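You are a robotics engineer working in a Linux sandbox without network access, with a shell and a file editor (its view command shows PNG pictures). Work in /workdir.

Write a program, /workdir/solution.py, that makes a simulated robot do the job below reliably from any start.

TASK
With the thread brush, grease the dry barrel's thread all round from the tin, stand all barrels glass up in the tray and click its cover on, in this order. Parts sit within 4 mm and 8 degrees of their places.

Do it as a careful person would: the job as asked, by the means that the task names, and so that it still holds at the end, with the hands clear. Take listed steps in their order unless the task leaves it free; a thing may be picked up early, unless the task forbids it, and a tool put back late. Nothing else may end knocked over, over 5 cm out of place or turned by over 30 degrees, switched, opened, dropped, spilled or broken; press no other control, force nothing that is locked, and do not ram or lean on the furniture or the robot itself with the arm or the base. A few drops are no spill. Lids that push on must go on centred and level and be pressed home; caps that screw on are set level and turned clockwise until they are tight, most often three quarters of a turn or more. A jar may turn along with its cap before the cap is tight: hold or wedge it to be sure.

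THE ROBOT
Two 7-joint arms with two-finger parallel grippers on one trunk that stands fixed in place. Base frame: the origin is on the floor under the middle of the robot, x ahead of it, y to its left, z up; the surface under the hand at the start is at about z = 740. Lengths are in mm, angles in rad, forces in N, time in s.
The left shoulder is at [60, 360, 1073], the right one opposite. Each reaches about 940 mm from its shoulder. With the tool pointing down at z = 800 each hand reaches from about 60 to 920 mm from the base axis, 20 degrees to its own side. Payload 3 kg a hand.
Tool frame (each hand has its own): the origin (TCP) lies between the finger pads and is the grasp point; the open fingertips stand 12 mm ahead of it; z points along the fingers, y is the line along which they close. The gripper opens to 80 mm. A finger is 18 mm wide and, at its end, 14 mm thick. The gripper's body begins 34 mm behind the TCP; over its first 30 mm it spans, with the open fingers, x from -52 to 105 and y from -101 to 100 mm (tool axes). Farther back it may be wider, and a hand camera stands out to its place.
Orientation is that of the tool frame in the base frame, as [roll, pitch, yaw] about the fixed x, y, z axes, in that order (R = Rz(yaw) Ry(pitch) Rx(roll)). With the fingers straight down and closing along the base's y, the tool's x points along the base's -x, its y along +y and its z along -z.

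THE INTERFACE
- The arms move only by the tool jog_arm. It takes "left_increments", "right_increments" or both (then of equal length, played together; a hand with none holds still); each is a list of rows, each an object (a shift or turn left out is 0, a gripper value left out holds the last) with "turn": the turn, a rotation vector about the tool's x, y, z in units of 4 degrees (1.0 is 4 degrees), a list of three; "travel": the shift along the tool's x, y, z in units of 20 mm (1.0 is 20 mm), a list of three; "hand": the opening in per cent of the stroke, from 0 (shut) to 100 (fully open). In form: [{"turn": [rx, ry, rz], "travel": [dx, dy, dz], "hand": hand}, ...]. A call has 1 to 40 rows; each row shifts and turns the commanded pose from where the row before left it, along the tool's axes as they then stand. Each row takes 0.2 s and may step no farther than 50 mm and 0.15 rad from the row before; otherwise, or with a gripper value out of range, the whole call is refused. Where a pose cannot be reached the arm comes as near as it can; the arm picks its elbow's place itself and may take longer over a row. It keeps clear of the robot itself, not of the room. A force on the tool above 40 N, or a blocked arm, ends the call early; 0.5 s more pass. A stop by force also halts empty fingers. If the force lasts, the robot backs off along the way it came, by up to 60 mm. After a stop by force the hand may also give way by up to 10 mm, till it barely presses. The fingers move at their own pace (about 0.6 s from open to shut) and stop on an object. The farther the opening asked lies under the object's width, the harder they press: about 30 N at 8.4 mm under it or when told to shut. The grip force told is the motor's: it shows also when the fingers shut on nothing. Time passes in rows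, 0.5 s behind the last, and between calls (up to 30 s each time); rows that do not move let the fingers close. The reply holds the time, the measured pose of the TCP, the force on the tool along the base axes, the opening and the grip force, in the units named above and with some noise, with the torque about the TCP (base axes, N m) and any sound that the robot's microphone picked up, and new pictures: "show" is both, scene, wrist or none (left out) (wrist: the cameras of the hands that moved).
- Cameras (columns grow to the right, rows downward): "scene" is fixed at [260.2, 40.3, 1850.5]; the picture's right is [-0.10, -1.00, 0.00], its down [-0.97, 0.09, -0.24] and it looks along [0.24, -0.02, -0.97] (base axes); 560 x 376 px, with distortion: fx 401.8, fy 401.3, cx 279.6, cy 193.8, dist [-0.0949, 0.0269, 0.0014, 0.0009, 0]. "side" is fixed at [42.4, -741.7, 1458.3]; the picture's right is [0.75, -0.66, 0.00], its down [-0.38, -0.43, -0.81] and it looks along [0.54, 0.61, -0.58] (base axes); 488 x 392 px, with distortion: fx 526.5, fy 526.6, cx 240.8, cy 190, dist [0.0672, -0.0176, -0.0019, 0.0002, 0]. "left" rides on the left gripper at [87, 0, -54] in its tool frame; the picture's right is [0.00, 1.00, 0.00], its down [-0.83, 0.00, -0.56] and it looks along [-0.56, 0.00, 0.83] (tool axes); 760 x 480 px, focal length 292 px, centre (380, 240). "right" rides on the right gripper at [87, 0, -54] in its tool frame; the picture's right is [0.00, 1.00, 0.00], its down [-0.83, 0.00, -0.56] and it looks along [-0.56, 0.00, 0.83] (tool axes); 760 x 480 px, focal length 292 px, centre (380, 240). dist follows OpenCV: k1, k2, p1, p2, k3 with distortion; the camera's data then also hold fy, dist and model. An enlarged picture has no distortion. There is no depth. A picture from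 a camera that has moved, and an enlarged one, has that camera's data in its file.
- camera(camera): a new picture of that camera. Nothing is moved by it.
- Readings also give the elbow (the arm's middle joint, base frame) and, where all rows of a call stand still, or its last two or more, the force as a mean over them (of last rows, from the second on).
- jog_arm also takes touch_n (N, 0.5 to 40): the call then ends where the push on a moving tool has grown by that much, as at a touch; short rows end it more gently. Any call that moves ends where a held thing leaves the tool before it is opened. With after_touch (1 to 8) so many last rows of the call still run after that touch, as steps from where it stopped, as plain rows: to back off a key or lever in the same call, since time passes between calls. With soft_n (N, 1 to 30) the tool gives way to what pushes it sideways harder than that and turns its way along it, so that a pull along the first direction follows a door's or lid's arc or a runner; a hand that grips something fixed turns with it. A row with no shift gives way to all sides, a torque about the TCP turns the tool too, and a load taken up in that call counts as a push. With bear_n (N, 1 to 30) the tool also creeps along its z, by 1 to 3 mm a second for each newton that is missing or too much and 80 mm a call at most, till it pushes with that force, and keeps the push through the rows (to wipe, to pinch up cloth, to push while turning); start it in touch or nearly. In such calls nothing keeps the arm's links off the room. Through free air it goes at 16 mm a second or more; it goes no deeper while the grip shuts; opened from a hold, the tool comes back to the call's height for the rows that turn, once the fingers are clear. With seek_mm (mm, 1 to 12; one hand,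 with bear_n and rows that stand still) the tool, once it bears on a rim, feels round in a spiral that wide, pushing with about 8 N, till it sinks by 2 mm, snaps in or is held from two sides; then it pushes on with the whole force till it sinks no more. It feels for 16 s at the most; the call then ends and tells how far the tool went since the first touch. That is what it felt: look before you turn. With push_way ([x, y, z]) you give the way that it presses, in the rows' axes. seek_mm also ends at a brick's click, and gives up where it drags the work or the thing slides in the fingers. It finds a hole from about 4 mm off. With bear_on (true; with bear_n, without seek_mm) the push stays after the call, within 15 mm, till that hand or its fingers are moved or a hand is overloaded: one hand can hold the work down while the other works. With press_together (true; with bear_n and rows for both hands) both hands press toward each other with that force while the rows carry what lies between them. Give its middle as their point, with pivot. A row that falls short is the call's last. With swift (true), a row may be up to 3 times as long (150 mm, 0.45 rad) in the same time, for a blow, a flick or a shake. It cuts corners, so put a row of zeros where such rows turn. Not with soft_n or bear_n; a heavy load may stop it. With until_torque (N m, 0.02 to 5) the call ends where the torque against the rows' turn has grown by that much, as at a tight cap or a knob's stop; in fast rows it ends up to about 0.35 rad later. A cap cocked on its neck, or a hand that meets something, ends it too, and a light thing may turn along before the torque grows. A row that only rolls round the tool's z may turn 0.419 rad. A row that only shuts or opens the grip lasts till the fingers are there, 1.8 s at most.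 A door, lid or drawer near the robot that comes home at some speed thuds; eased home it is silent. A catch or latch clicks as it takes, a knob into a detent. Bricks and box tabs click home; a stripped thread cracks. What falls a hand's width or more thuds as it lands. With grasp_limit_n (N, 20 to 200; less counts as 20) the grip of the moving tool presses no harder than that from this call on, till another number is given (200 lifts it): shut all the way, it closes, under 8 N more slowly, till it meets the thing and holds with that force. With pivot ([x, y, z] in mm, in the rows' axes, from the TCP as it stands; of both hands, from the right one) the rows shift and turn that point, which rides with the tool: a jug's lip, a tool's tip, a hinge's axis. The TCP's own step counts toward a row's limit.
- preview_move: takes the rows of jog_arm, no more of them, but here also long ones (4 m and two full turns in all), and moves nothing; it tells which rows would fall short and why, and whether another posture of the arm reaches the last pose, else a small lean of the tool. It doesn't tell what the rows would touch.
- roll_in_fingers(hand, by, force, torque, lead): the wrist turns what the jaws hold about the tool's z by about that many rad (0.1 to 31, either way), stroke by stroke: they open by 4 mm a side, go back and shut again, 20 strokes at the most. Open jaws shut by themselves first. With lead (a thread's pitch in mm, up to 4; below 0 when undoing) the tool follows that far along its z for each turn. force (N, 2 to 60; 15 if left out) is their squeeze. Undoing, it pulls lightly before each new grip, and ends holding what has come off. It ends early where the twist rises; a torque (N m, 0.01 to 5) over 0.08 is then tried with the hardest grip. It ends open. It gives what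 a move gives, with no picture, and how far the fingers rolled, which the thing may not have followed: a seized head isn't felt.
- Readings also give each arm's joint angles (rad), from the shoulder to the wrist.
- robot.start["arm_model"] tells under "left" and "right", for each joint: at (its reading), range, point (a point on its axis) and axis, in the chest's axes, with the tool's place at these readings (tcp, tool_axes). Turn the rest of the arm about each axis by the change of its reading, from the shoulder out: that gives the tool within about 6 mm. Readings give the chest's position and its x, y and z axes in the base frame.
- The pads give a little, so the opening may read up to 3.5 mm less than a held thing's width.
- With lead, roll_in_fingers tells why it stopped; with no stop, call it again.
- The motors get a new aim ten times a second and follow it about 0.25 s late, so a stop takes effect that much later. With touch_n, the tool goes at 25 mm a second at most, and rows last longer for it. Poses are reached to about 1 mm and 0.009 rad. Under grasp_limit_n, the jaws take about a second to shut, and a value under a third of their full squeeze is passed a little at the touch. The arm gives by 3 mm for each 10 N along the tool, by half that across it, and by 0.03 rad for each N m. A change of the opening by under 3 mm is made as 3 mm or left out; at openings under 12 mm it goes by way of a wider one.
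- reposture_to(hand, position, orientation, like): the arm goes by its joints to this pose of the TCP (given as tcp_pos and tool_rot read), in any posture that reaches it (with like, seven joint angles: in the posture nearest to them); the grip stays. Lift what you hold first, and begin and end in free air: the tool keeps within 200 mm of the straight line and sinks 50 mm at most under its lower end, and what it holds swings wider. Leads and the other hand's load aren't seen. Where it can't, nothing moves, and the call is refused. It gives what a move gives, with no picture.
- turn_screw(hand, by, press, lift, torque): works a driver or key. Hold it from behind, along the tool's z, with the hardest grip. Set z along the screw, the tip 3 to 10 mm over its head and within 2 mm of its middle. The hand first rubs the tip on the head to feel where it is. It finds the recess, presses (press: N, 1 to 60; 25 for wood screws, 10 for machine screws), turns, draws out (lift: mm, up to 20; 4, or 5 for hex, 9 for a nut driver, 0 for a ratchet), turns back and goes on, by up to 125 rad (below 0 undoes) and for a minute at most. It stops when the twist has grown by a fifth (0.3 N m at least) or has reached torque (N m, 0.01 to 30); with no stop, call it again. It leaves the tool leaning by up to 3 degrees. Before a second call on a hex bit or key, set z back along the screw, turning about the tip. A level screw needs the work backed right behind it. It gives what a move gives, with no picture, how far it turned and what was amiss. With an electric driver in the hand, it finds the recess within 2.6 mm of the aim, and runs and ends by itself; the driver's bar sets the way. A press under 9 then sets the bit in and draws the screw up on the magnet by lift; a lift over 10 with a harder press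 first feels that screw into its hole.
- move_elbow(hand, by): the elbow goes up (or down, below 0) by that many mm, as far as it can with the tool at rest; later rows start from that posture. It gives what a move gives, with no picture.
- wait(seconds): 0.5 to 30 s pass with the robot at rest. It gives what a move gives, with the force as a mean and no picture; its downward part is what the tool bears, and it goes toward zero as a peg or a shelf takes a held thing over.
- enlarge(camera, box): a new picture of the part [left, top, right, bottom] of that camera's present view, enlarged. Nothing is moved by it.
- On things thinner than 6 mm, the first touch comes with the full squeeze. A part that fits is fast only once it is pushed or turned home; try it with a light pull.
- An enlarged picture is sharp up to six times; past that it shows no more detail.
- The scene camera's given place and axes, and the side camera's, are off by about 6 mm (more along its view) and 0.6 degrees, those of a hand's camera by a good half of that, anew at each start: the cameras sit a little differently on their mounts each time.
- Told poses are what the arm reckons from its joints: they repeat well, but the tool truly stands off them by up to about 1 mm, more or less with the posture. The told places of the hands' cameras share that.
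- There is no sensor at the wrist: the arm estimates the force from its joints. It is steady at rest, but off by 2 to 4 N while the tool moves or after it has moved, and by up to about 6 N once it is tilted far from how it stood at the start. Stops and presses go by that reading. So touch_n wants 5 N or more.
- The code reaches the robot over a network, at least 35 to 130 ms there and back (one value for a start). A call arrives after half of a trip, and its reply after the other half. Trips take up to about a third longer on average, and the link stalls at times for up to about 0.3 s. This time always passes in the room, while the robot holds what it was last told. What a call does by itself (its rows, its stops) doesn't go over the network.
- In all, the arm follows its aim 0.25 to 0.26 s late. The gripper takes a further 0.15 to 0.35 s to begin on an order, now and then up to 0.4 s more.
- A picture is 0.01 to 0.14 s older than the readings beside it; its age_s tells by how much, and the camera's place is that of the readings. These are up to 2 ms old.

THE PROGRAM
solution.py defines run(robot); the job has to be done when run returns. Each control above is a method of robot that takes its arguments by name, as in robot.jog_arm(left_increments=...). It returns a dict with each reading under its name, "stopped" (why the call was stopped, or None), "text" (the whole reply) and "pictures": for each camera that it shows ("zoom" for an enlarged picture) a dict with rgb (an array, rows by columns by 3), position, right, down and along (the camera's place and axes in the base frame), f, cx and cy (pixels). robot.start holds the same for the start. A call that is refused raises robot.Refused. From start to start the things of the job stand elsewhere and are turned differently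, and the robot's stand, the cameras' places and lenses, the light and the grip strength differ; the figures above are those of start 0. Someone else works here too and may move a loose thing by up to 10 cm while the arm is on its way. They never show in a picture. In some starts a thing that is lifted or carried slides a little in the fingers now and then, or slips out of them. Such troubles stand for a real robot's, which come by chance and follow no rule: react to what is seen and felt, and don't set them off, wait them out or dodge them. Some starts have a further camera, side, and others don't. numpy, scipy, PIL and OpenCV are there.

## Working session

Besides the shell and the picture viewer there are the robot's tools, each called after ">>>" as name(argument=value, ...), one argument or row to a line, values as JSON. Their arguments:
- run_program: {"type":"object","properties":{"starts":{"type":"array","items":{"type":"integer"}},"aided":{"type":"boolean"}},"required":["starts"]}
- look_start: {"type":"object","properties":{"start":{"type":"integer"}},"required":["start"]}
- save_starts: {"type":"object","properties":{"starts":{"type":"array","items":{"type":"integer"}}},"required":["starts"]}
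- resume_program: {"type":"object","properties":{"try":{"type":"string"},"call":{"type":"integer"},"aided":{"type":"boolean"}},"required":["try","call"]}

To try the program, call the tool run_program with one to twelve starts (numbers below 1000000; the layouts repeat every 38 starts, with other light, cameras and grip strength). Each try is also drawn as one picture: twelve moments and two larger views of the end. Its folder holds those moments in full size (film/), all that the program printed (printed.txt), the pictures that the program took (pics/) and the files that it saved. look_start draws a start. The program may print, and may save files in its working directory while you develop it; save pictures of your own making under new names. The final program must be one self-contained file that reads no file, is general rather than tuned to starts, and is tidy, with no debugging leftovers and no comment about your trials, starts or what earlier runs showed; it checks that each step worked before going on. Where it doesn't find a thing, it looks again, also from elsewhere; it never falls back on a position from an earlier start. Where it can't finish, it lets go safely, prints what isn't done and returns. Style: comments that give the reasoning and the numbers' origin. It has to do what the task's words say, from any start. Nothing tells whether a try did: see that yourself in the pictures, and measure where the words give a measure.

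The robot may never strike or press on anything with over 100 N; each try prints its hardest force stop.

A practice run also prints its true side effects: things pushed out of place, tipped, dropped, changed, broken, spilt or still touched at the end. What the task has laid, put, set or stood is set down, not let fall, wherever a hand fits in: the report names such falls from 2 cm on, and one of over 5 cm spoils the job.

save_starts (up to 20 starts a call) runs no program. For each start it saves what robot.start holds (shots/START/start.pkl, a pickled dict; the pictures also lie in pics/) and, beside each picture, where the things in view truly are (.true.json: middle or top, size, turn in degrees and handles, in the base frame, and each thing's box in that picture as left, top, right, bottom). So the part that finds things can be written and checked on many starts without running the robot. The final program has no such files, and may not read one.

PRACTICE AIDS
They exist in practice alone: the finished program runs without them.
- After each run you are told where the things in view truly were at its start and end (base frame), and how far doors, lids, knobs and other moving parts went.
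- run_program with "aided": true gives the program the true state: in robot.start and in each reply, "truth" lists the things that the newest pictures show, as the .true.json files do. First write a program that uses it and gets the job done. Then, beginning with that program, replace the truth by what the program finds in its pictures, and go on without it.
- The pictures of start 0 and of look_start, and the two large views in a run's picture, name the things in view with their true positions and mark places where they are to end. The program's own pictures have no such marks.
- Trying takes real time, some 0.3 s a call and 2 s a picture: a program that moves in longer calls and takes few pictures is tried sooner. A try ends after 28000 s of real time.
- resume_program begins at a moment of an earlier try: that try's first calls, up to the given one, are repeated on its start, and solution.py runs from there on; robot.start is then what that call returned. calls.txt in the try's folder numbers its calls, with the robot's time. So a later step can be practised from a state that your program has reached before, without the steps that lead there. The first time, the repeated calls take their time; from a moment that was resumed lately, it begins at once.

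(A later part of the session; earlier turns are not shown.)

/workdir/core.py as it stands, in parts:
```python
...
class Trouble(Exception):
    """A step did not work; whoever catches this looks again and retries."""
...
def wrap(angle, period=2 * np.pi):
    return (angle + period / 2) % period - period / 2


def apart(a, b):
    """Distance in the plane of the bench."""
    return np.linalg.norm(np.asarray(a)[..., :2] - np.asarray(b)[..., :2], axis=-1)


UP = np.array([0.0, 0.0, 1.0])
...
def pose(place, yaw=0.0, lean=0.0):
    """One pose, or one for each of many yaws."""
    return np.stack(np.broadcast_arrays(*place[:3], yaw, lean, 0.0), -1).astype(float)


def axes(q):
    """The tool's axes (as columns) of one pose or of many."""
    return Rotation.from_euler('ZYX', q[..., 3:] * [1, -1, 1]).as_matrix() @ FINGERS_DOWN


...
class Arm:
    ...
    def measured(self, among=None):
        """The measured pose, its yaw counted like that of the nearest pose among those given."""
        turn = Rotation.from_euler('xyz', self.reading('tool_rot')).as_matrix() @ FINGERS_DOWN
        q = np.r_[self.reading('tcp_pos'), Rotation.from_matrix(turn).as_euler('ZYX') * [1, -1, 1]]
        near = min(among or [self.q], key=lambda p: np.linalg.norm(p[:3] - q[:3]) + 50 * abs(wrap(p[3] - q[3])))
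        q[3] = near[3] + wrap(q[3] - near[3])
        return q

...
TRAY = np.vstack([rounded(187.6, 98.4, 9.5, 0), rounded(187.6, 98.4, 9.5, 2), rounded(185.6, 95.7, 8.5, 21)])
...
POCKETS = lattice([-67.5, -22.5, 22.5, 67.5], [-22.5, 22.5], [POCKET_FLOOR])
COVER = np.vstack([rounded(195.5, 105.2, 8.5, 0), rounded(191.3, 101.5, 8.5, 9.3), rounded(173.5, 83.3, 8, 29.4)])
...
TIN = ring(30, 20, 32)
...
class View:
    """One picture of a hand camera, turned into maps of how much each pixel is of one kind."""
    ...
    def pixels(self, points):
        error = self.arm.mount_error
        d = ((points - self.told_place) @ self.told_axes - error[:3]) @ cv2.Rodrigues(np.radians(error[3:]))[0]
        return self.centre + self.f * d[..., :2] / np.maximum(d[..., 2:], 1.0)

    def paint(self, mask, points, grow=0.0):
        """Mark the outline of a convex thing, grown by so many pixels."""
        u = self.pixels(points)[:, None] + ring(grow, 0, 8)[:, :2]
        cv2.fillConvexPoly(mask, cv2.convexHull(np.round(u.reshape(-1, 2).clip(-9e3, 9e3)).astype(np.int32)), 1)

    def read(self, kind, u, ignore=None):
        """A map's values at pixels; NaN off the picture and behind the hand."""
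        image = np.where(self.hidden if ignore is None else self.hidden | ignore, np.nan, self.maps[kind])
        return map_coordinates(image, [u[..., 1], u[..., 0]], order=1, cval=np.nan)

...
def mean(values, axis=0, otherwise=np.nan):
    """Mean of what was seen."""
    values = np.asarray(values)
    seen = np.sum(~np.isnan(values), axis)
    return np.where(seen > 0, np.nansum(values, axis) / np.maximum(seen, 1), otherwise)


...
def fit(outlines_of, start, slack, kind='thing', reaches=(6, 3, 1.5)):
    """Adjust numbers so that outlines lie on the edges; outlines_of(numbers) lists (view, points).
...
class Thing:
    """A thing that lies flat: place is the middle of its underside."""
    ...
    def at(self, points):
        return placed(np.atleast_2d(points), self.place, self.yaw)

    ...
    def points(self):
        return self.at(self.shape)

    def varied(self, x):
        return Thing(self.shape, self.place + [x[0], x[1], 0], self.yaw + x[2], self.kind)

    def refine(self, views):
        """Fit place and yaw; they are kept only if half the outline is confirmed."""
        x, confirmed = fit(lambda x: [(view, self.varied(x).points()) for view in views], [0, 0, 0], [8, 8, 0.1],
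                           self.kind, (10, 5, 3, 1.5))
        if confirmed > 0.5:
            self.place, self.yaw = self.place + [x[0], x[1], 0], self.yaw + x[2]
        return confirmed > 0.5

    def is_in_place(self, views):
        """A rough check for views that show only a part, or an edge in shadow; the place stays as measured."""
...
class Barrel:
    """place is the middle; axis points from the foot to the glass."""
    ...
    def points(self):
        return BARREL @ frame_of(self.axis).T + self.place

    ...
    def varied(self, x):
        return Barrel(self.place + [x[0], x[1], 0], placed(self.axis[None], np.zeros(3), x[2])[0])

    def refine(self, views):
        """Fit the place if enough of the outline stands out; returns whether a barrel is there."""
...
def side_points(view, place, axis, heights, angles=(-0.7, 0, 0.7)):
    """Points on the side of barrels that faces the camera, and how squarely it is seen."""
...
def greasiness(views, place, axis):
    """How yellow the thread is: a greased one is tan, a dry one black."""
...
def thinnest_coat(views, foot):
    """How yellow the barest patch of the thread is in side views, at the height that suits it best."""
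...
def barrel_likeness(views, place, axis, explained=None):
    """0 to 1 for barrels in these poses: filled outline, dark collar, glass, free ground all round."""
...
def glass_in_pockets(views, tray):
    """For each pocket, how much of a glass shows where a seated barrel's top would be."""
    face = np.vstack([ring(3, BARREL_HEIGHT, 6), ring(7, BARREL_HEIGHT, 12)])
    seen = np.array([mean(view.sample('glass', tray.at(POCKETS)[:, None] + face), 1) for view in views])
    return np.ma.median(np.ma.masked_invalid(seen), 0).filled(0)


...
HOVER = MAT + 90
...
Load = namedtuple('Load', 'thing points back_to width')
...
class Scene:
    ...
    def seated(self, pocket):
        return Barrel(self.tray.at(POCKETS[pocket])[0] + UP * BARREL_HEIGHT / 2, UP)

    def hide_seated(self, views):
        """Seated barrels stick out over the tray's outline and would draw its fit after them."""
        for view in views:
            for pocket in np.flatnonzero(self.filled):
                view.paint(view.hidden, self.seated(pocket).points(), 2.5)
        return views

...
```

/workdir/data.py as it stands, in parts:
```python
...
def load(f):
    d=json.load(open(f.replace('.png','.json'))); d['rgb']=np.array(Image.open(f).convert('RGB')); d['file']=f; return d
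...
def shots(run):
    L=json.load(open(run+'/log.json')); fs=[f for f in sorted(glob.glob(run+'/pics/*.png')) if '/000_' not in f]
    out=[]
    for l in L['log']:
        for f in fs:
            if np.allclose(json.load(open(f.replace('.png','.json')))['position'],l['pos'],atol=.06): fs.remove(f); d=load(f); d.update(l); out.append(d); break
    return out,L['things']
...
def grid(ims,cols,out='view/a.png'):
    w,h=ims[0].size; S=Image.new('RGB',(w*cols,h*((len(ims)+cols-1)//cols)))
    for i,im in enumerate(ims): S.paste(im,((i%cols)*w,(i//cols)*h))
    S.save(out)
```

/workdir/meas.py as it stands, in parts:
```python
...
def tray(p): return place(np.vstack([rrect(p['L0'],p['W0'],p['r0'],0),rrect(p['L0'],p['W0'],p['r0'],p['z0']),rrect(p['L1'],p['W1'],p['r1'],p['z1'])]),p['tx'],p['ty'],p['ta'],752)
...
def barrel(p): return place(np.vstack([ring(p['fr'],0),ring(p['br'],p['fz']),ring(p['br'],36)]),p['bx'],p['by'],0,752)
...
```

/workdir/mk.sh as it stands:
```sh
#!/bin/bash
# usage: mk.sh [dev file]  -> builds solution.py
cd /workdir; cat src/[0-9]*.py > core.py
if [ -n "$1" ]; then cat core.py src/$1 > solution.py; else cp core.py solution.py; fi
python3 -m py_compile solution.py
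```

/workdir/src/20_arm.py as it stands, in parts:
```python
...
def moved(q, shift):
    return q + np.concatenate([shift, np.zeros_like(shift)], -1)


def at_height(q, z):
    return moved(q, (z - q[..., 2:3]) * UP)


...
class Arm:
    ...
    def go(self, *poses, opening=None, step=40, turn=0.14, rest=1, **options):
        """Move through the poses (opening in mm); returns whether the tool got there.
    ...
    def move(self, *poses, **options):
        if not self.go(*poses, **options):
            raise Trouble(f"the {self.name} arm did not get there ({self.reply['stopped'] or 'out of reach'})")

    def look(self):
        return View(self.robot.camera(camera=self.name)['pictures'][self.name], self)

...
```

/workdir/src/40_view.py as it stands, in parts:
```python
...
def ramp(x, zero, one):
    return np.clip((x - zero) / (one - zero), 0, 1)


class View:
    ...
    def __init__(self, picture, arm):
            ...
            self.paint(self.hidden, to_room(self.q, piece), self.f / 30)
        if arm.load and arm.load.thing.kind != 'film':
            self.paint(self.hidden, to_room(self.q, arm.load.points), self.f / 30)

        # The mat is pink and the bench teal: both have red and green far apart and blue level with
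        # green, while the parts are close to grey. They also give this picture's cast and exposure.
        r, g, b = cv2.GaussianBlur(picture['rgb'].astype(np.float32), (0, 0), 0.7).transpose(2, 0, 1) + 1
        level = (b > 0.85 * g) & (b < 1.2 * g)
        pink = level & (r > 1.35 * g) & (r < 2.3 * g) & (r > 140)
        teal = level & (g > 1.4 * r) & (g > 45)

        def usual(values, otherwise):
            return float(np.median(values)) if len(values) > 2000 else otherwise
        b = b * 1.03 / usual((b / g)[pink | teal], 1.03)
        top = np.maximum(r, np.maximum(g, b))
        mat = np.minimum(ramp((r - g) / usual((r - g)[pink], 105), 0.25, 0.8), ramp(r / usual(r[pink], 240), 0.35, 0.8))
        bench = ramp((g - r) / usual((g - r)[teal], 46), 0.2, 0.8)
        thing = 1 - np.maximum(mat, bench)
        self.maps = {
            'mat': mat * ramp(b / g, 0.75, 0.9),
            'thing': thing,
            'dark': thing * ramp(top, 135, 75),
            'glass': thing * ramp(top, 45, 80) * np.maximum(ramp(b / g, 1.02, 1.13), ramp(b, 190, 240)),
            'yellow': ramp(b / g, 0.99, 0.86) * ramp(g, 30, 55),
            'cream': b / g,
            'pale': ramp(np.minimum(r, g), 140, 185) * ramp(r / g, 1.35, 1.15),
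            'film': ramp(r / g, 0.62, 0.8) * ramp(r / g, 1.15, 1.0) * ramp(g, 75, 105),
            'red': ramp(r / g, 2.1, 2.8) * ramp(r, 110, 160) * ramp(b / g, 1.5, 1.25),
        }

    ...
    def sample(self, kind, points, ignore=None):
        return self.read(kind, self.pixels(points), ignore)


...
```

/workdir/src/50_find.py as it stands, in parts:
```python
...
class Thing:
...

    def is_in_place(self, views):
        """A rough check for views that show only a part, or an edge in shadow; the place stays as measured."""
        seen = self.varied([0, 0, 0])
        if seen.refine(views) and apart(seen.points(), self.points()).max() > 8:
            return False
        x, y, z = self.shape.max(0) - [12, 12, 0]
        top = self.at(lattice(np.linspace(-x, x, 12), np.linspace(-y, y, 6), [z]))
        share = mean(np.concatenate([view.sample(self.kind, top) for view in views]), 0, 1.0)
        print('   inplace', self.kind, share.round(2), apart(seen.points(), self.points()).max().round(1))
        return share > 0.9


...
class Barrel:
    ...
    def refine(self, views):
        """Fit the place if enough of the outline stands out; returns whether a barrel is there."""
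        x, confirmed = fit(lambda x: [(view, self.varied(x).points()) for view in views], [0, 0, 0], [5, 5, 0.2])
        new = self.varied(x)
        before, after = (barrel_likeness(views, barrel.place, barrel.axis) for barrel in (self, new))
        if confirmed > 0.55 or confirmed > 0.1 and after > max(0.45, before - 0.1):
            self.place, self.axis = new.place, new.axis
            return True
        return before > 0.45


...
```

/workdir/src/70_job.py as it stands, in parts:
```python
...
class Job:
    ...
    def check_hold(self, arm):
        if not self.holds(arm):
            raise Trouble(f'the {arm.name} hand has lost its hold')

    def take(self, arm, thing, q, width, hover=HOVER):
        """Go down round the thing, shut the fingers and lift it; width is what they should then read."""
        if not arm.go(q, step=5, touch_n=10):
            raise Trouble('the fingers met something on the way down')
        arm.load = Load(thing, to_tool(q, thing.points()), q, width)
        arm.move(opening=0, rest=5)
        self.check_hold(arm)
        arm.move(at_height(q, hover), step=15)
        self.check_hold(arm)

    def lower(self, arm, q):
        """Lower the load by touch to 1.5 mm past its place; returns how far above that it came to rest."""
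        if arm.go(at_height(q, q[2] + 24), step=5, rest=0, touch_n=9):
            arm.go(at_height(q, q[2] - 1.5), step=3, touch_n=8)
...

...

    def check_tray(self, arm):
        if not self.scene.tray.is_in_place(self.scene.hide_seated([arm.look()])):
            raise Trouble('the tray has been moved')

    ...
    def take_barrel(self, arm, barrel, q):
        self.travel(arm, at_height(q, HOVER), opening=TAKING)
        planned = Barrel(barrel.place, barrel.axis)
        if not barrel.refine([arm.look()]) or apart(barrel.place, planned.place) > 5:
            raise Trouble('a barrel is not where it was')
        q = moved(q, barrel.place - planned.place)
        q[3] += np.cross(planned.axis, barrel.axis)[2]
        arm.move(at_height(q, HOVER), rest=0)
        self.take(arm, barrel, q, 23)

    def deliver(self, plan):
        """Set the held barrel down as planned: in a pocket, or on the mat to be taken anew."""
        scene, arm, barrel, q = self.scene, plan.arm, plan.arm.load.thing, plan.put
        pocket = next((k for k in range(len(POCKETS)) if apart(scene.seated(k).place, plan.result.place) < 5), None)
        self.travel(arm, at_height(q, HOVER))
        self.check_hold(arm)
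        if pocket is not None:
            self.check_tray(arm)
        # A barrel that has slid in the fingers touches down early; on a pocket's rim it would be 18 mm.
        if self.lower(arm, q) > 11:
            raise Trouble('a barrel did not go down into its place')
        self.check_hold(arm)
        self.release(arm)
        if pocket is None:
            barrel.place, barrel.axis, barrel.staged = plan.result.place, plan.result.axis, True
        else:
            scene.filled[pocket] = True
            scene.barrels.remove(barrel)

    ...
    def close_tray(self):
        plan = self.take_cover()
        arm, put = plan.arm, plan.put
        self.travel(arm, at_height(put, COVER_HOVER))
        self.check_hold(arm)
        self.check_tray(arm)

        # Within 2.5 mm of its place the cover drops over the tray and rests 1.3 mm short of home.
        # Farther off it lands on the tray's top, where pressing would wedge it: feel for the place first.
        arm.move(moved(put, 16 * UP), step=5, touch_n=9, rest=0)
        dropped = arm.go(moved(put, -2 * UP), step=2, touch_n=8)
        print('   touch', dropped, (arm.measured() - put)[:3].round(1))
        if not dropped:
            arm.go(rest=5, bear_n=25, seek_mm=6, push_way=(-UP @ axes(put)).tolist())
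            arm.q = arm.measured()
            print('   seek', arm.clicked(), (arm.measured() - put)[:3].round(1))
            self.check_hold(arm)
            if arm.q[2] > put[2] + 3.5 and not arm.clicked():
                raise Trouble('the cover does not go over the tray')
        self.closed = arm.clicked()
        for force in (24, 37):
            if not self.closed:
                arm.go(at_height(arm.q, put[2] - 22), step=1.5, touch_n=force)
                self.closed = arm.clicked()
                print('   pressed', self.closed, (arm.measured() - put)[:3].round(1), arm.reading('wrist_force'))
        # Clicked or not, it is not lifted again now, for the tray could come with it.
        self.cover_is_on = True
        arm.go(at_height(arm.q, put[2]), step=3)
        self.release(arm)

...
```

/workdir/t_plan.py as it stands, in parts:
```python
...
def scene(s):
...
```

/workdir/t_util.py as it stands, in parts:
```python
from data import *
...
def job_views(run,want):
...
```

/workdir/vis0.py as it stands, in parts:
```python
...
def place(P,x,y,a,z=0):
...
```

```bash
cd /workdir
cat > t1.py <<'E'
from t_util import *
ims=[]
for run in ('runs/031_start42','runs/031_start90'):
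  v=job_views(run,lambda s:s['tag'].endswith('take_cover'))[0]
  T=[t for t in v.s['truth'] if 'cover' in t['name']][0]; t0=Thing(COVER,[*T['centre'][:2],740],np.radians(T['yaw']),'film')
  im=v.s['rgb'].copy(); u=cv2.convexHull(np.round(v.pixels(t0.points())).astype(np.int32)); cv2.polylines(im,[u],True,(0,255,0),1)
  ims+=[Image.fromarray(im),Image.fromarray((v.maps['film']*255).astype(np.uint8)).convert('RGB')]
grid([i.resize((570,360)) for i in ims],2)
E
python3 t1.py; grep -n -B3 -A1 "not where" runs/031_start91/out.txt | grep -v held | cut -c1-170 | tail -22
```

```text
73-Starting over from a fresh look: a barrel did not go down into its place
74-   lower -0.1 [-1.4  0.5  2.7]
75-plan 333 t 717 seat_next 0 left 4.8 [901.4, 52.7, 790.0, -0.4, 0.7] [709.2, -91.3, 794.0, -1.4, 0.7]
76:Starting over from a fresh look: a barrel is not where it was
77-plan 356 t 772 seat_next 0 left 4.4 [899.4, 52.5, 790.0, -0.4, 0.7] [709.0, -90.6, 794.0, -1.4, 0.7]
78:Starting over from a fresh look: a barrel is not where it was
79-plan 379 t 827 seat_next 0 left 4.9 [901.7, 52.4, 790.0, -0.4, 0.7] [709.3, -90.9, 794.0, -1.4, 0.7]
80:Starting over from a fresh look: a barrel is not where it was
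81-plan 402 t 881 seat_next 0 left 4.7 [901.4, 53.7, 790.0, -0.4, 0.7] [709.1, -90.9, 794.0, -1.4, 0.7]
82:Starting over from a fresh look: a barrel is not where it was
83-plan 425 t 937 seat_next 0 left 4.8 [901.0, 51.8, 790.0, -0.4, 0.7] [708.9, -90.9, 794.0, -1.4, 0.7]
84:Starting over from a fresh look: a barrel is not where it was
85-plan 448 t 993 seat_next 0 left 4.9 [901.8, 53.4, 790.0, -0.4, 0.7] [709.3, -91.0, 794.0, -1.4, 0.7]
```

View /workdir/view/a.png

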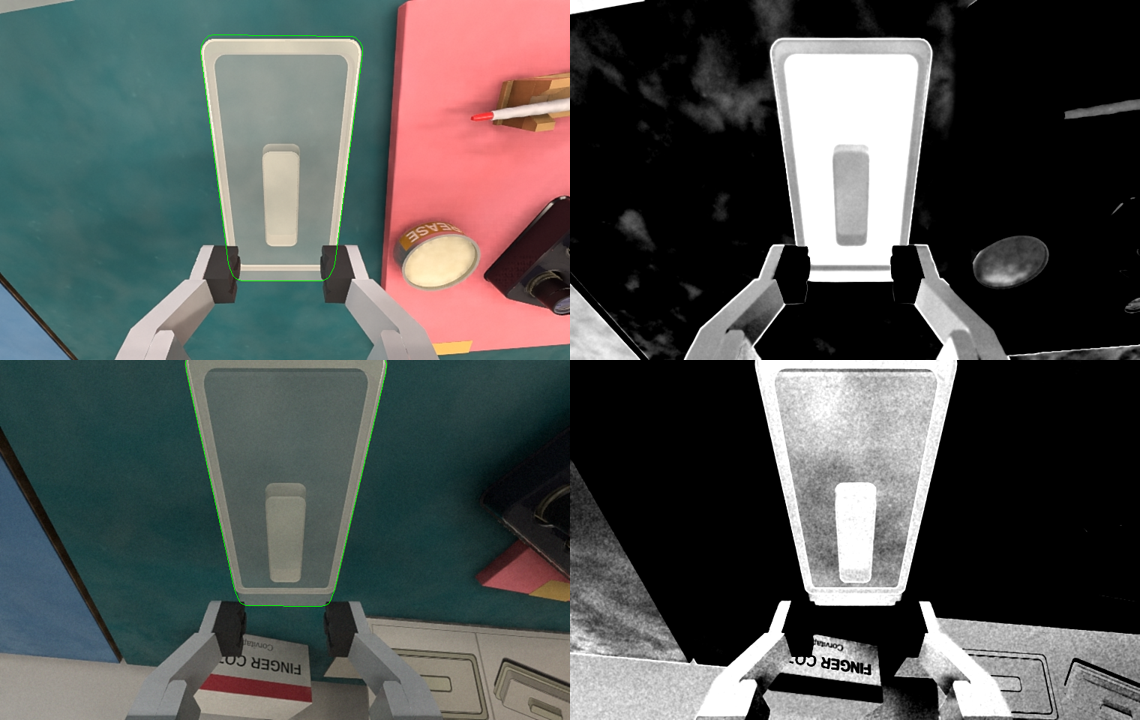

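```bash
cd /workdir; cat > t1.py <<'E'
from t_util import *
ims=[]
V=job_views('runs/031_start91',lambda s:s['tag'].endswith('take_barrel') and s['n']>250)
for v in V:
  T=min([t for t in v.s['truth'] if 'barrel' in t['name']],key=lambda t:apart(t['centre'],v.q)); b=Barrel(T['centre'],UP)
  x,c=fit(lambda x:[(v,b.varied(x).points())],[0,0,0],[5,5,.2]); print(v.s['n'],T['centre'],x,round(c,2),barrel_likeness([v],b.place,b.axis).round(2))
im=v.s['rgb'].copy(); u=cv2.convexHull(np.round(v.pixels(b.points())).astype(np.int32)); cv2.polylines(im,[u],True,(0,255,0),1); ims.append(Image.fromarray(im))
V=job_views('runs/031_start90',lambda s:s['tag'].endswith('dip'))
for v in V:
  T=[t for t in v.s['truth'] if 'tin' in t['name']][0]; t0=Thing(TIN,[*T['centre'][:2],752],0,'pale')
  x,c=fit(lambda x:[(v,t0.varied(x).points())],[0,0,0],[8,8,.1],'pale',(10,5,3,1.5)); print(v.s['n'],T['centre'],x,round(c,2))
  if c<.5: im=v.s['rgb'].copy(); u=cv2.convexHull(np.round(v.pixels(t0.points())).astype(np.int32)); cv2.polylines(im,[u],True,(0,255,0),1); ims.append(Image.fromarray(im))
grid([i.resize((570,360)) for i in ims],2)
E
python3 t1.py; grep -n -B3 -A3 "tin is" runs/031_start90/out.txt | cut -c1-200
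```

```text
263 [901.0, 55.0, 770.0] [-0.87  0.13  0.  ] 0.18 1.0
299 [901.0, 54.0, 770.0] [-1.61  2.4   0.  ] 0.17 0.99
335 [902.0, 53.0, 770.0] [-2.9   2.99  0.  ] 0.16 1.0
358 [902.0, 53.0, 770.0] [-1.99  3.73  0.  ] 0.18 0.72
381 [902.0, 53.0, 770.0] [-2.23  2.08  0.  ] 0.18 1.0
404 [902.0, 53.0, 770.0] [-2.62  2.36 -0.  ] 0.17 1.0
427 [902.0, 53.0, 770.0] [-2.07  3.63  0.  ] 0.18 0.81
450 [902.0, 53.0, 770.0] [-2.96  3.92  0.  ] 0.16 0.84
43 [634.0, -117.0, 762.0] [-2.71 -0.    0.02] 0.46
63 [634.0, -117.0, 762.0] [-2.47 -0.3  -0.03] 0.54
145 [634.0, -117.0, 762.0] [-2.82 -0.3   0.02] 0.55
165 [634.0, -117.0, 762.0] [-2.73 -0.41  0.  ] 0.53
241 [634.0, -117.0, 762.0] [-2.22 -0.77 -0.05] 0.57
30-   tuft [ 0.2 -0.9  2.7  0.2] 0.71
31-   cream 0.8163554933336046
32-   held 165 thread br [-0.7  0.2 -0.1] tilt 21
33:Starting over from a fresh look: the tin is not where it was
34-  # 168 clear_hands>put_back>lower>lower stopped in row 9 (right hand): the force on the tool changed by as much as was asked; the commanded pose now lies on the row's line, as far along as the too
35-   lower 2.8 [-0.2  0.7  0.9]
36-   lower 0.3 [-0.3  1.5  4.9]
```

View /workdir/view/a.png

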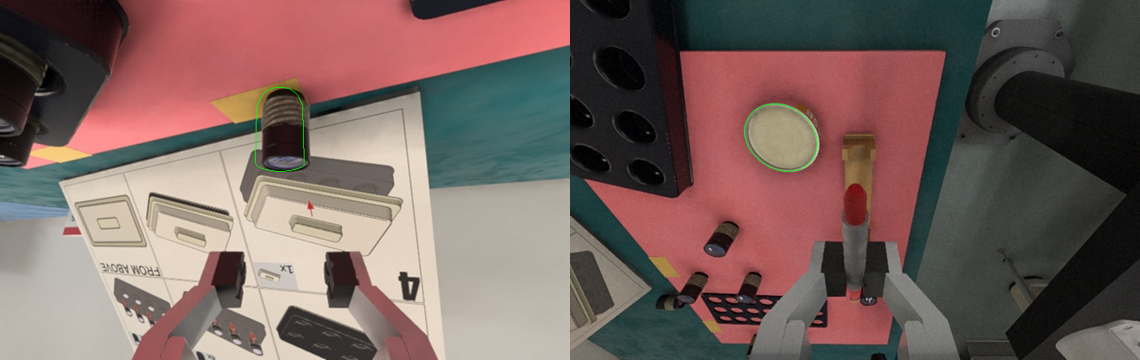

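```bash
cd /workdir; cat > t3.py <<'E'
from data import *
import cv2
def st(f):
    r,g,b=cv2.GaussianBlur(np.array(Image.open(f).convert('RGB')).astype(np.float32),(0,0),.7)[::2,::2].transpose(2,0,1)+1
    level=(b>.85*g)&(b<1.2*g); pink=level&(r>1.35*g)&(r<2.3*g)&(r>110); teal=level&(g>1.4*r)&(g>35)
    return [np.median(c[m]) if m.sum()>2000 else np.nan for m in(pink,teal) for c in(r,g,b)]
import warnings; warnings.simplefilter('ignore')
for d in sorted(glob.glob('runs/031_*')):
    for h in('left','right'):
        S=np.array([st(f) for f in sorted(glob.glob(f'{d}/pics/*_{h}.png'))[:30]])
        m=np.nanmedian(S,0)
        print(d[9:].ljust(9),h[0],'pink',m[:3].round(),'teal',m[3:].round(),'rg %.2f %.2f'%(m[0]/m[1],m[3]/m[4]),'pink g range',np.nanpercentile(S[:,1],[0,100]).round(),'teal g',np.nanpercentile(S[:,4],[0,100]).round(),'nan',np.isnan(S[:,[1,4]]).sum(0))
E
python3 t3.py
```

```text
start105  l pink [232. 134. 143.] teal [ 55. 104. 110.] rg 1.73 0.53 pink g range [119. 150.] teal g [ 89. 123.] nan [0 0]
start105  r pink [227. 129. 134.] teal [ 51.  96. 100.] rg 1.76 0.53 pink g range [115. 142.] teal g [ 81. 106.] nan [0 0]
start111  l pink [243. 143. 144.] teal [ 65. 116. 115.] rg 1.70 0.56 pink g range [119. 170.] teal g [ 89. 137.] nan [0 0]
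start111  r pink [235. 139. 139.] teal [ 60. 107. 106.] rg 1.70 0.56 pink g range [119. 168.] teal g [ 86. 126.] nan [0 0]
start42   l pink [220. 122. 126.] teal [ 55.  99. 101.] rg 1.80 0.56 pink g range [101. 143.] teal g [ 82. 109.] nan [0 0]
start42   r pink [255. 135. 136.] teal [ 62. 103. 102.] rg 1.89 0.60 pink g range [113. 158.] teal g [ 86. 120.] nan [0 0]
start76   l pink [255. 166. 171.] teal [ 78. 139. 144.] rg 1.54 0.56 pink g range [142. 179.] teal g [115. 164.] nan [0 0]
start76   r pink [239. 130. 135.] teal [ 58. 104. 107.] rg 1.83 0.56 pink g range [118. 148.] teal g [ 86. 129.] nan [1 0]
start82   l pink [218. 120. 133.] teal [ 51.  92. 100.] rg 1.81 0.55 pink g range [105. 136.] teal g [ 68. 112.] nan [0 0]
start82   r pink [200. 107. 119.] teal [48. 86. 94.] rg 1.87 0.56 pink g range [ 96. 122.] teal g [ 73. 103.] nan [0 0]
start85   l pink [224. 117. 123.] teal [ 60. 104. 107.] rg 1.92 0.57 pink g range [101. 139.] teal g [ 83. 121.] nan [0 0]
start85   r pink [220. 117. 122.] teal [50. 88. 91.] rg 1.88 0.57 pink g range [ 98. 127.] teal g [ 77. 100.] nan [0 0]
start90   l pink [190. 104. 108.] teal [43. 81. 84.] rg 1.83 0.53 pink g range [ 95. 118.] teal g [69. 88.] nan [0 0]
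start90   r pink [183.  94.  96.] teal [39. 71. 71.] rg 1.93 0.55 pink g range [ 87. 110.] teal g [59. 84.] nan [0 0]
start91   l pink [245. 139. 141.] teal [ 61. 108. 109.] rg 1.76 0.56 pink g range [100. 159.] teal g [ 87. 117.] nan [0 0]
start91   r pink [255. 157. 161.] teal [ 64. 113. 115.] rg 1.63 0.57 pink g range [132. 177.] teal g [ 91. 134.] nan [0 0]
start92   l pink [252. 156. 157.] teal [ 72. 129. 128.] rg 1.62 0.56 pink g range [130. 182.] teal g [ 98. 143.] nan [0 0]
start92   r pink [238. 157. 160.] teal [ 62. 115. 116.] rg 1.52 0.54 pink g range [125. 174.] teal g [106. 135.] nan [0 0]
start93   l pink [218. 122. 128.] teal [ 59. 102. 106.] rg 1.79 0.58 pink g range [108. 146.] teal g [ 86. 112.] nan [0 0]
start93   r pink [256. 159. 159.] teal [ 70. 124. 123.] rg 1.60 0.56 pink g range [125. 178.] teal g [ 94. 138.] nan [1 2]
start96   l pink [239. 135. 142.] teal [ 62. 111. 115.] rg 1.77 0.56 pink g range [114. 165.] teal g [ 82. 123.] nan [0 0]
start96   r pink [246. 149. 161.] teal [ 58. 110. 119.] rg 1.65 0.53 pink g range [130. 158.] teal g [ 84. 125.] nan [0 0]
start98   l pink [252. 138. 139.] teal [ 65. 115. 115.] rg 1.82 0.57 pink g range [123. 157.] teal g [ 92. 134.] nan [0 0]
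start98   r pink [255. 170. 173.] teal [ 88. 148. 149.] rg 1.50 0.60 pink g range [157. 178.] teal g [129. 172.] nan [1 0]
```

```bash
cd /workdir; nproc; cat > t_surv.py <<'E'
# offline regression on logged job runs: python3 t_surv.py RUNDIR [all]
from data import *
import sys,io,contextlib,types
exec(open('core.py').read())
def mkarm(name):
    a=Arm.__new__(Arm); a.name=name; a.sign=1 if name=='left' else -1; a.shoulder=np.array([60,360*a.sign,1073.]); a.mount_error=np.zeros(6); a.load=None
    a.measured=lambda: a.q; a.width=lambda: a.w; return a
run=sys.argv[1]; S,_=shots(run); A={h:mkarm(h) for h in('left','right')}
def view(s):
    a=A[s['hand']]; a.q=np.array(s['q']); a.w=s['w']; L=s['loads'][s['hand']]
    a.load=L and Load(Thing(COVER,[0,0,0],0,'film' if len(L)==len(COVER) else 'thing'),np.array(L),None,None); v=View(s,a); v.s=s; return v
def true(T,name,near=None):
    T=[t for t in T if name in t['name']]; return T and min(T,key=lambda t:0 if near is None else apart(t['centre'],near))
def err(th,t): return [*(th.place-t['centre'])[:2],np.degrees(wrap(th.yaw-np.radians(t['yaw']),np.pi))]
out=[]; i=0; ns=0; sc=None
with contextlib.redirect_stdout(io.StringIO()):
  while i<len(S):
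    s=S[i]; tag=s['tag']
    if tag=='survey' and i+8<=len(S):
        G=S[i:i+8]; i+=8; ns+=1
        if ns>3: continue
        V=[view(x) for x in G]; T=[t for x in G[::-1] for t in x['truth']]
        try: sc=Scene(V,list(A.values()),None,None)
        except Trouble as e: out.append(('fail',s['n'],str(e))); continue
        out.append(('count',s['n'],len(sc.barrels)+int(sc.filled.sum())))
        out.append(('tray',s['n'],err(sc.tray,true(T,'blister')))); out.append(('cover',s['n'],err(sc.cover,true(T,'cover')))); out.append(('tin',s['n'],err(sc.tin,true(T,'tin'))[:2]))
        out.append(('brush',s['n'],err(sc.brush,true(T,'brush'))))
        for b in sc.barrels: out.append(('barrel' if b.upright else 'lying',s['n'],list((b.place-true(T,'barrel',b.place)['centre']))[:2]))
        if ns==1:
            g=sorted((greasiness(V,b.place,b.axis),true(T,'barrel',b.place)['name'][:3]) for b in sc.barrels); out.append(('dry',s['n'],[g[0][0]+(g[0][1]!='dry'),g[1][0]]))
        continue
    if tag.endswith('look_round'):
        V=[view(x) for x in S[i:i+6]]; i+=6
        t=true(V[0].s['truth'],'blister'); th=Thing(TRAY,[*t['centre'][:2],752],np.radians(t['yaw']))
        out.append(('glassmin',s['n'],[glass_in_pockets(V[:3],th).min()]))
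        for v in V[:3]:
            for p in th.at(POCKETS): v.paint(v.hidden,Barrel(p+UP*18,UP).points(),2.5)
        th=th.varied([2,-2,.01]); ok=th.refine(V[:3]); out.append(('tray3' if ok else 'fail',s['n'],err(th,t)))
        t=true(V[4].s['truth'],'cover'); th=Thing(COVER,[*t['centre'][:2],740],np.radians(t['yaw']),'film').varied([4,-4,.02]); ok=th.refine(V[3:]); out.append(('cover3' if ok else 'fail',s['n'],err(th,t)))
        continue
    i+=1
    if tag.endswith('take_barrel'):
        v=view(s); t=true(s['truth'],'barrel',v.q)
        if t['tilt']<5 and apart(t['centre'],v.q)<10:
            b=Barrel(np.array(t['centre'])+[1,-1,0],UP); ok=b.refine([v]); out.append(('hover' if ok else 'fail',s['n'],list((b.place-t['centre'])@axes(pose(v.q,v.q[3])))[:2]))
    if tag.endswith('dip'):
        t=true(s['truth'],'tin'); th=Thing(TIN,[*t['centre'][:2],752],0,'pale'); v=view(s); ok=th.refine([v]); out.append(('tin1' if ok else 'fail',s['n'],err(th,t)[:2]))
    if tag.endswith('take_cover'):
        t=true(s['truth'],'cover'); th=Thing(COVER,[*t['centre'][:2],740],np.radians(t['yaw']),'film'); out.append(('cov1' if th.is_in_place([view(s)]) else 'fail',s['n'],[0]))
json.dump([(run[5:],)+tuple(o) for o in out],open('/tmp/surv_'+run[5:]+'.json','w'),default=float)
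E
cat > surv.sh <<'E'
#!/bin/bash
cd /workdir; cat src/[0-9]*.py > core.py; rm -f /tmp/surv_*.json
for p in "$@"; do ls -d runs/${p}_*; done | OMP_NUM_THREADS=1 OPENBLAS_NUM_THREADS=1 xargs -P $(nproc) -n1 python3 t_surv.py
python3 - <<'P'
import json,glob,numpy as np
np.set_printoptions(suppress=True,precision=2)
R=[r for f in sorted(glob.glob('/tmp/surv_*.json')) for r in json.load(open(f))]
for k in sorted({r[1] for r in R}):
    X=[r for r in R if r[1]==k]
    if k=='fail': print('FAIL',[(x[0],x[2],x[3] if isinstance(x[3],str) else '') for x in X])
    elif k=='count': print('count',len(X),[x for x in X if x[3]!=8])
    else:
        v=np.array([x[3] for x in X]); w=X[np.abs(v).max(1).argmax()]
        print(k,len(v),'rms',np.sqrt((v**2).mean(0)),'max',np.abs(v).max(0),'min',v.min(0) if k in('dry','glassmin') else '',w[0],w[2])
P
E
chmod +x surv.sh; time ./surv.sh 031
```

```text
2
barrel 187 rms [0.91 0.81] max [2.78 2.56] min  031_start93 6
brush 30 rms [1.41 1.29 0.65] max [2.59 2.69 1.82] min  031_start76 6
count 30 []
cov1 11 rms [0.] max [0] min  031_start105 247
cover 30 rms [1.04 1.18 0.29] max [1.67 1.95 0.59] min  031_start92 216
cover3 22 rms [0.79 0.82 0.4 ] max [1.33 1.58 0.56] min  031_start92 388
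dry 12 rms [0.   0.88] max [0.   0.94] min [0.   0.83] 031_start96 6
FAIL [('031_start42', 318, ''), ('031_start42', 354, ''), ('031_start42', 390, ''), ('031_start42', 426, ''), ('031_start42', 462, ''), ('031_start42', 498, ''), ('031_start42', 534, ''), ('031_start42', 570, ''), ('031_start42', 606, ''), ('031_start42', 642, ''), ('031_start90', 43, ''), ('031_start90', 441, '')]
glassmin 22 rms [0.82] max [0.94] min [0.68] 031_start98 346
hover 128 rms [1.06 0.77] max [3.07 2.22] min  031_start91 450
lying 10 rms [2.12 0.71] max [5.   1.24] min  031_start90 108
tin 30 rms [0.96 0.65] max [1.85 1.11] min  031_start96 182
tin1 27 rms [1.57 0.84] max [3.22 1.53] min  031_start76 43
tray 30 rms [0.75 0.89 0.3 ] max [1.48 1.85 0.68] min  031_start92 216
tray3 22 rms [1.29 0.59 0.22] max [1.83 1.28 0.58] min  031_start42 341
real	3m44.629s
user	6m40.717s
sys	0m5.072s
```

```bash
cd /workdir
cp -r src /tmp/src_031; python3 - <<'E'
def sub(f,a,b,n=1):
    s=open(f).read(); assert s.count(a)>=1,(f,a); open(f,'w').write(s.replace(a,b) if n==0 else s.replace(a,b,n))
f='src/40_view.py'
sub(f,"(r < 2.3 * g) & (r > 140)","(r < 2.3 * g) & (r > 110)")
sub(f,"teal = level & (g > 1.4 * r) & (g > 45)","teal = level & (g > 1.4 * r) & (g > 40)")
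sub(f,'''        b = b * 1.03 / usual((b / g)[pink | teal], 1.03)
''','''        gain = max(135 / usual(g[pink], 1.26 * usual(g[teal], 107)), 0.9)
        r, g, b = gain * r, gain * g, gain * b * 1.03 / usual((b / g)[pink | teal], 1.03)
        hue = r / g / usual((r / g)[teal], 0.56)
''')
sub(f,"""            'film': ramp(r / g, 0.62, 0.8) * ramp(r / g, 1.15, 1.0) * ramp(g, 75, 105),
""","""            'film': ramp(hue, 1.12, 1.43) * ramp(hue, 2.35, 2.05) * ramp(g, 65, 95),
""")
sub(f,"""            'dark': thing""","""            'dim': thing * ramp(top, 185, 125),
            'dark': thing""")
f='src/50_find.py'
sub(f,"[0, 0, 0], [5, 5, 0.2])\n","[0, 0, 0], [5, 5, 0.2], 'dim')\n")
sub(f,'''    def is_in_place(self, views):
        """A rough check for views that show only a part, or an edge in shadow; the place stays as measured."""
        seen = self.varied([0, 0, 0])
        if seen.refine(views) and apart(seen.points(), self.points()).max() > 8:
            return False
''','''    def is_in_place(self, views, trust=0.0):
        """A rough check for views that show only a part, or an edge in shadow.

        The place moves toward what they show by the share given as trust."""
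        seen = self.varied([0, 0, 0])
        if seen.refine(views) and apart(seen.points(), self.points()).max() > 8:
            return False
        self.place, self.yaw = self.place + trust * (seen.place - self.place), self.yaw + trust * (seen.yaw - self.yaw)
''')
sub(f,'''        share = mean(np.concatenate([view.sample(self.kind, top) for view in views]), 0, 1.0)
''','''        share = mean(ramp(np.concatenate([view.sample(self.kind, top) for view in views]), 0.4, 0.6), 0, 1.0)
''')
E
./surv.sh 031
```

```text
barrel 187 rms [0.91 0.83] max [2.75 2.19] min  031_start91 6
brush 30 rms [1.4  1.32 0.65] max [2.59 2.8  1.78] min  031_start76 158
count 30 []
cov1 22 rms [0.] max [0] min  031_start105 247
cover 30 rms [1.05 1.15 0.29] max [1.75 1.99 0.58] min  031_start92 216
cover3 22 rms [0.79 0.84 0.4 ] max [1.42 1.66 0.55] min  031_start92 388
dry 12 rms [0.  0.9] max [0.   0.95] min [0.   0.85] 031_start90 6
glassmin 22 rms [0.81] max [0.89] min [0.7] 031_start111 338
hover 128 rms [1.01 0.83] max [2.5  2.26] min  031_start91 201
lying 10 rms [1.26 0.53] max [1.97 1.26] min  031_start111 148
tin 30 rms [0.93 0.65] max [1.87 1.08] min  031_start96 182
tin1 28 rms [0.88 0.81] max [1.9  1.63] min  031_start76 43
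tray 30 rms [0.75 0.89 0.3 ] max [1.48 1.85 0.68] min  031_start92 216
tray3 22 rms [1.29 0.59 0.22] max [1.83 1.28 0.58] min  031_start42 341
```

```bash
cd /workdir; python3 - <<'E'
def sub(f,a,b,n=1):
    s=open(f).read(); assert s.count(a)>=1,(f,a); open(f,'w').write(s.replace(a,b) if n==0 else s.replace(a,b,n))
sub('src/20_arm.py','''    def look(self):''','''    def seek(self, force, radius):
        """Press straight down and feel round in a spiral till the load sinks into its place."""
        self.go(rest=5, bear_n=force, seek_mm=radius, push_way=(-UP @ axes(self.q)).tolist())
        self.q = self.measured()

    def look(self):''')
f='src/70_job.py'
sub(f,'''            arm.go(rest=5, bear_n=25, seek_mm=6, push_way=(-UP @ axes(put)).tolist())
            arm.q = arm.measured()
''','''            arm.seek(25, 6)
''')
sub(f,"        if not dropped:\n","        if not dropped and arm.q[2] > put[2] + 1.7:\n")
sub(f,'''    def check_tray(self, arm):
        if not self.scene.tray.is_in_place(self.scene.hide_seated([arm.look()])):''','''    def check_tray(self, arm, trust):
        if not self.scene.tray.is_in_place(self.scene.hide_seated([arm.look()]), trust):''')
sub(f,'''        self.check_hold(arm)
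        self.check_tray(arm)

''','''        self.check_hold(arm)
        self.check_tray(arm, 0)

''')
sub(f,'''        planned = Barrel(barrel.place, barrel.axis)
        if not barrel.refine([arm.look()]) or apart(barrel.place, planned.place) > 5:
            raise Trouble('a barrel is not where it was')
        q = moved(q, barrel.place - planned.place)
        q[3] += np.cross(planned.axis, barrel.axis)[2]
''','''        seen = Barrel(barrel.place, barrel.axis)
        if not seen.refine([arm.look()]) or apart(seen.place, barrel.place) > 6:
            raise Trouble('a barrel is not where it was')
        # One view is good to 1.1 mm and the survey to 0.8 mm; a barrel set down since is less certain.
        shift = (0.7 if barrel.staged else 0.35) * (seen.place - barrel.place)
        q = moved(q, shift)
        q[3] += np.cross(barrel.axis, seen.axis)[2]
        barrel.place, barrel.axis = barrel.place + shift, seen.axis
''')
sub(f,'''            self.check_tray(arm)
        # A barrel that has slid in the fingers touches down early; on a pocket's rim it would be 18 mm.
        if self.lower(arm, q) > 11:
            raise Trouble('a barrel did not go down into its place')
''','''            self.check_tray(arm, 0.4)
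            q = moved(q, scene.seated(pocket).place - plan.result.place)
            arm.move(at_height(q, HOVER), rest=0)
        # A pocket has 1.5 mm of play. Its rim stops the foot 18 mm short or the thread 13 mm short, so it
        # may take two searches to get in. A barrel that has slid in the fingers touches down early too.
        height, before = self.lower(arm, q), np.inf
        while pocket is not None and 7 < height < min(before - 2, 30):
            arm.seek(9, 4)
            height, before = arm.q[2] - q[2], height
            print('   lower*', height.round(1))
        if height > 11:
            raise Trouble('a barrel did not go down into its place')
''')
E
sed -i 's/g(.lower.)))/g("lower")))/; s/x.split()\[0\] for x in g("lower")/x.split()[0].replace("*","*"+x.split()[-1]) for x in g("lower")/' rep.py; ./mk.sh dev_log.py
cat > t1.py <<'E'
from t_util import *
import sys
ims=[]
for run in sys.argv[1:]:
  V=job_views('runs/'+run,lambda s:s['tag'].endswith('coat_is_whole'))
  for k in range(len(V)//5):
    W=V[5*k:5*k+5]; foot=np.array(W[0].s['qs']['left'][:3])-35*UP; print(run,thinnest_coat(W,foot).round(2),W[0].shape)
    ims+=[Image.fromarray(v.s['rgb']).point(lambda x:min(255,int(x*1.5))).rotate(180).resize((270,270)) for v in W]
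grid(ims,5)
E
python3 t1.py 031_start90 031_start85 031_start76
```

```text
031_start90 0.66 (480, 760)
031_start90 0.75 (480, 760)
031_start85 0.7 (480, 760)
031_start76 0.79 (480, 760)
```

View /workdir/view/a.png

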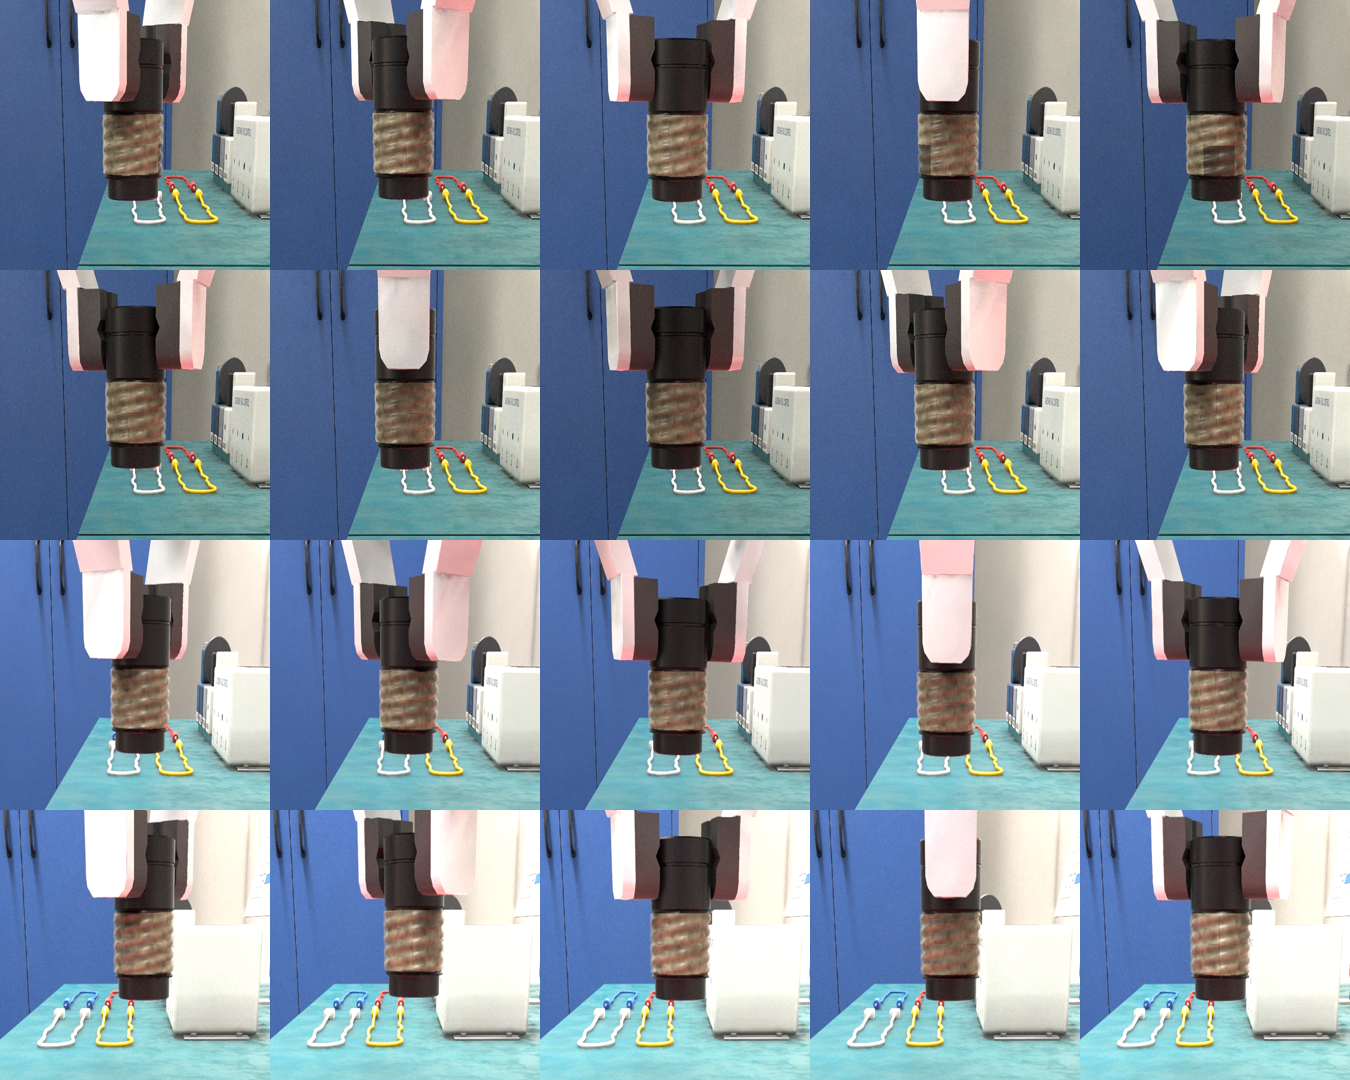

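```bash
cd /workdir; cat > t4.py <<'E'
from t_util import *
import sys
for run in sorted(sum([glob.glob(f'runs/{p}_*') for p in sys.argv[1:]],[])):
  V=job_views(run,lambda s:s['tag'].endswith('coat_is_whole'))
  for k in range(len(V)//5):
    W=V[len(V)%5+5*k:][:5]; foot=np.array(W[0].s['qs']['left'][:3])-35*UP
    for v in W: v.maps['g']=v.s['rgb'][...,1].astype(float)
    def patches(kind,shift):
        return np.array([[[mean(v.sample(kind,side_points(v,foot+shift,UP,row+np.arange(5),a+np.linspace(-.15,.15,5))[0]),0,0.) for a in(-.48,-.16,.16,.48)] for row in(7.5,14.5)] for v in W])
    lift=max(range(-9,5),key=lambda l:patches('yellow',l*UP).mean()); Y=patches('yellow',lift*UP); B=patches('g',lift*UP)
    R=B/np.median(B,axis=(1,2),keepdims=True); R2=R/np.median(R,0)
    print(run[5:],'lift',lift,'yellow',Y.min().round(2),Y.mean().round(2),'B',np.median(B,axis=(1,2)),'relview',R.min().round(2),'relpos',R2.min().round(2),'rows',np.median(R,axis=(0,2)))
E
python3 t4.py 031 030 024 021
```

```text
021_start38 lift 0 yellow 0.75 0.98 B [ 80.06  86.99  97.3   70.8  100.05] relview 0.55 relpos 0.63 rows [1.05 0.96]
024_start43 lift 0 yellow 0.74 0.97 B [ 97.55  97.51 101.68  83.69 115.18] relview 0.68 relpos 0.64 rows [1.03 0.96]
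030_start52 lift -1 yellow 0.87 0.97 B [ 90.09  86.47  90.45  73.96 103.92] relview 0.76 relpos 0.77 rows [1.05 0.95]
031_start105 lift -1 yellow 0.73 0.96 B [84.89 80.56 87.41 71.22 90.57] relview 0.71 relpos 0.67 rows [1.02 0.99]
031_start111 lift 1 yellow 0.91 0.98 B [ 90.54  87.01  88.03  81.88 100.34] relview 0.73 relpos 0.7 rows [1.03 0.98]
031_start42 lift -1 yellow 0.85 0.99 B [101.71  75.2   82.18  81.17  88.49] relview 0.72 relpos 0.8 rows [1.04 0.96]
031_start76 lift -1 yellow 0.7 0.96 B [78.27 79.78 83.31 65.73 82.62] relview 0.71 relpos 0.71 rows [1.01 0.96]
031_start82 lift 0 yellow 0.78 0.98 B [76.89 94.   95.17 66.87 87.45] relview 0.68 relpos 0.75 rows [1.07 0.94]
031_start85 lift 0 yellow 0.62 0.94 B [71.38 66.88 69.24 64.42 76.37] relview 0.72 relpos 0.7 rows [1.02 0.93]
031_start90 lift 0 yellow 0.66 0.94 B [67.9  68.43 78.53 63.1  58.9 ] relview 0.69 relpos 0.74 rows [1.02 0.99]
031_start90 lift 0 yellow 0.75 0.96 B [69.61 56.91 58.76 65.35 66.54] relview 0.77 relpos 0.75 rows [1.02 0.95]
031_start91 lift 0 yellow 0.72 0.97 B [84.91 87.11 93.8  72.36 97.27] relview 0.66 relpos 0.65 rows [1.01 0.97]
031_start92 lift -1 yellow 0.93 0.99 B [ 94.47 105.59  91.51  88.16 107.95] relview 0.72 relpos 0.72 rows [1.02 0.97]
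031_start93 lift -1 yellow 0.87 0.96 B [ 96.39  87.19  88.43  97.37 144.23] relview 0.71 relpos 0.76 rows [1.07 0.92]
031_start96 lift 0 yellow 0.93 0.99 B [ 94.86 103.73  97.37  91.   104.96] relview 0.64 relpos 0.77 rows [1.03 0.98]
031_start98 lift 0 yellow 0.93 0.99 B [140.7  110.46 124.   129.54 115.94] relview 0.77 relpos 0.77 rows [1.04 0.99]
```

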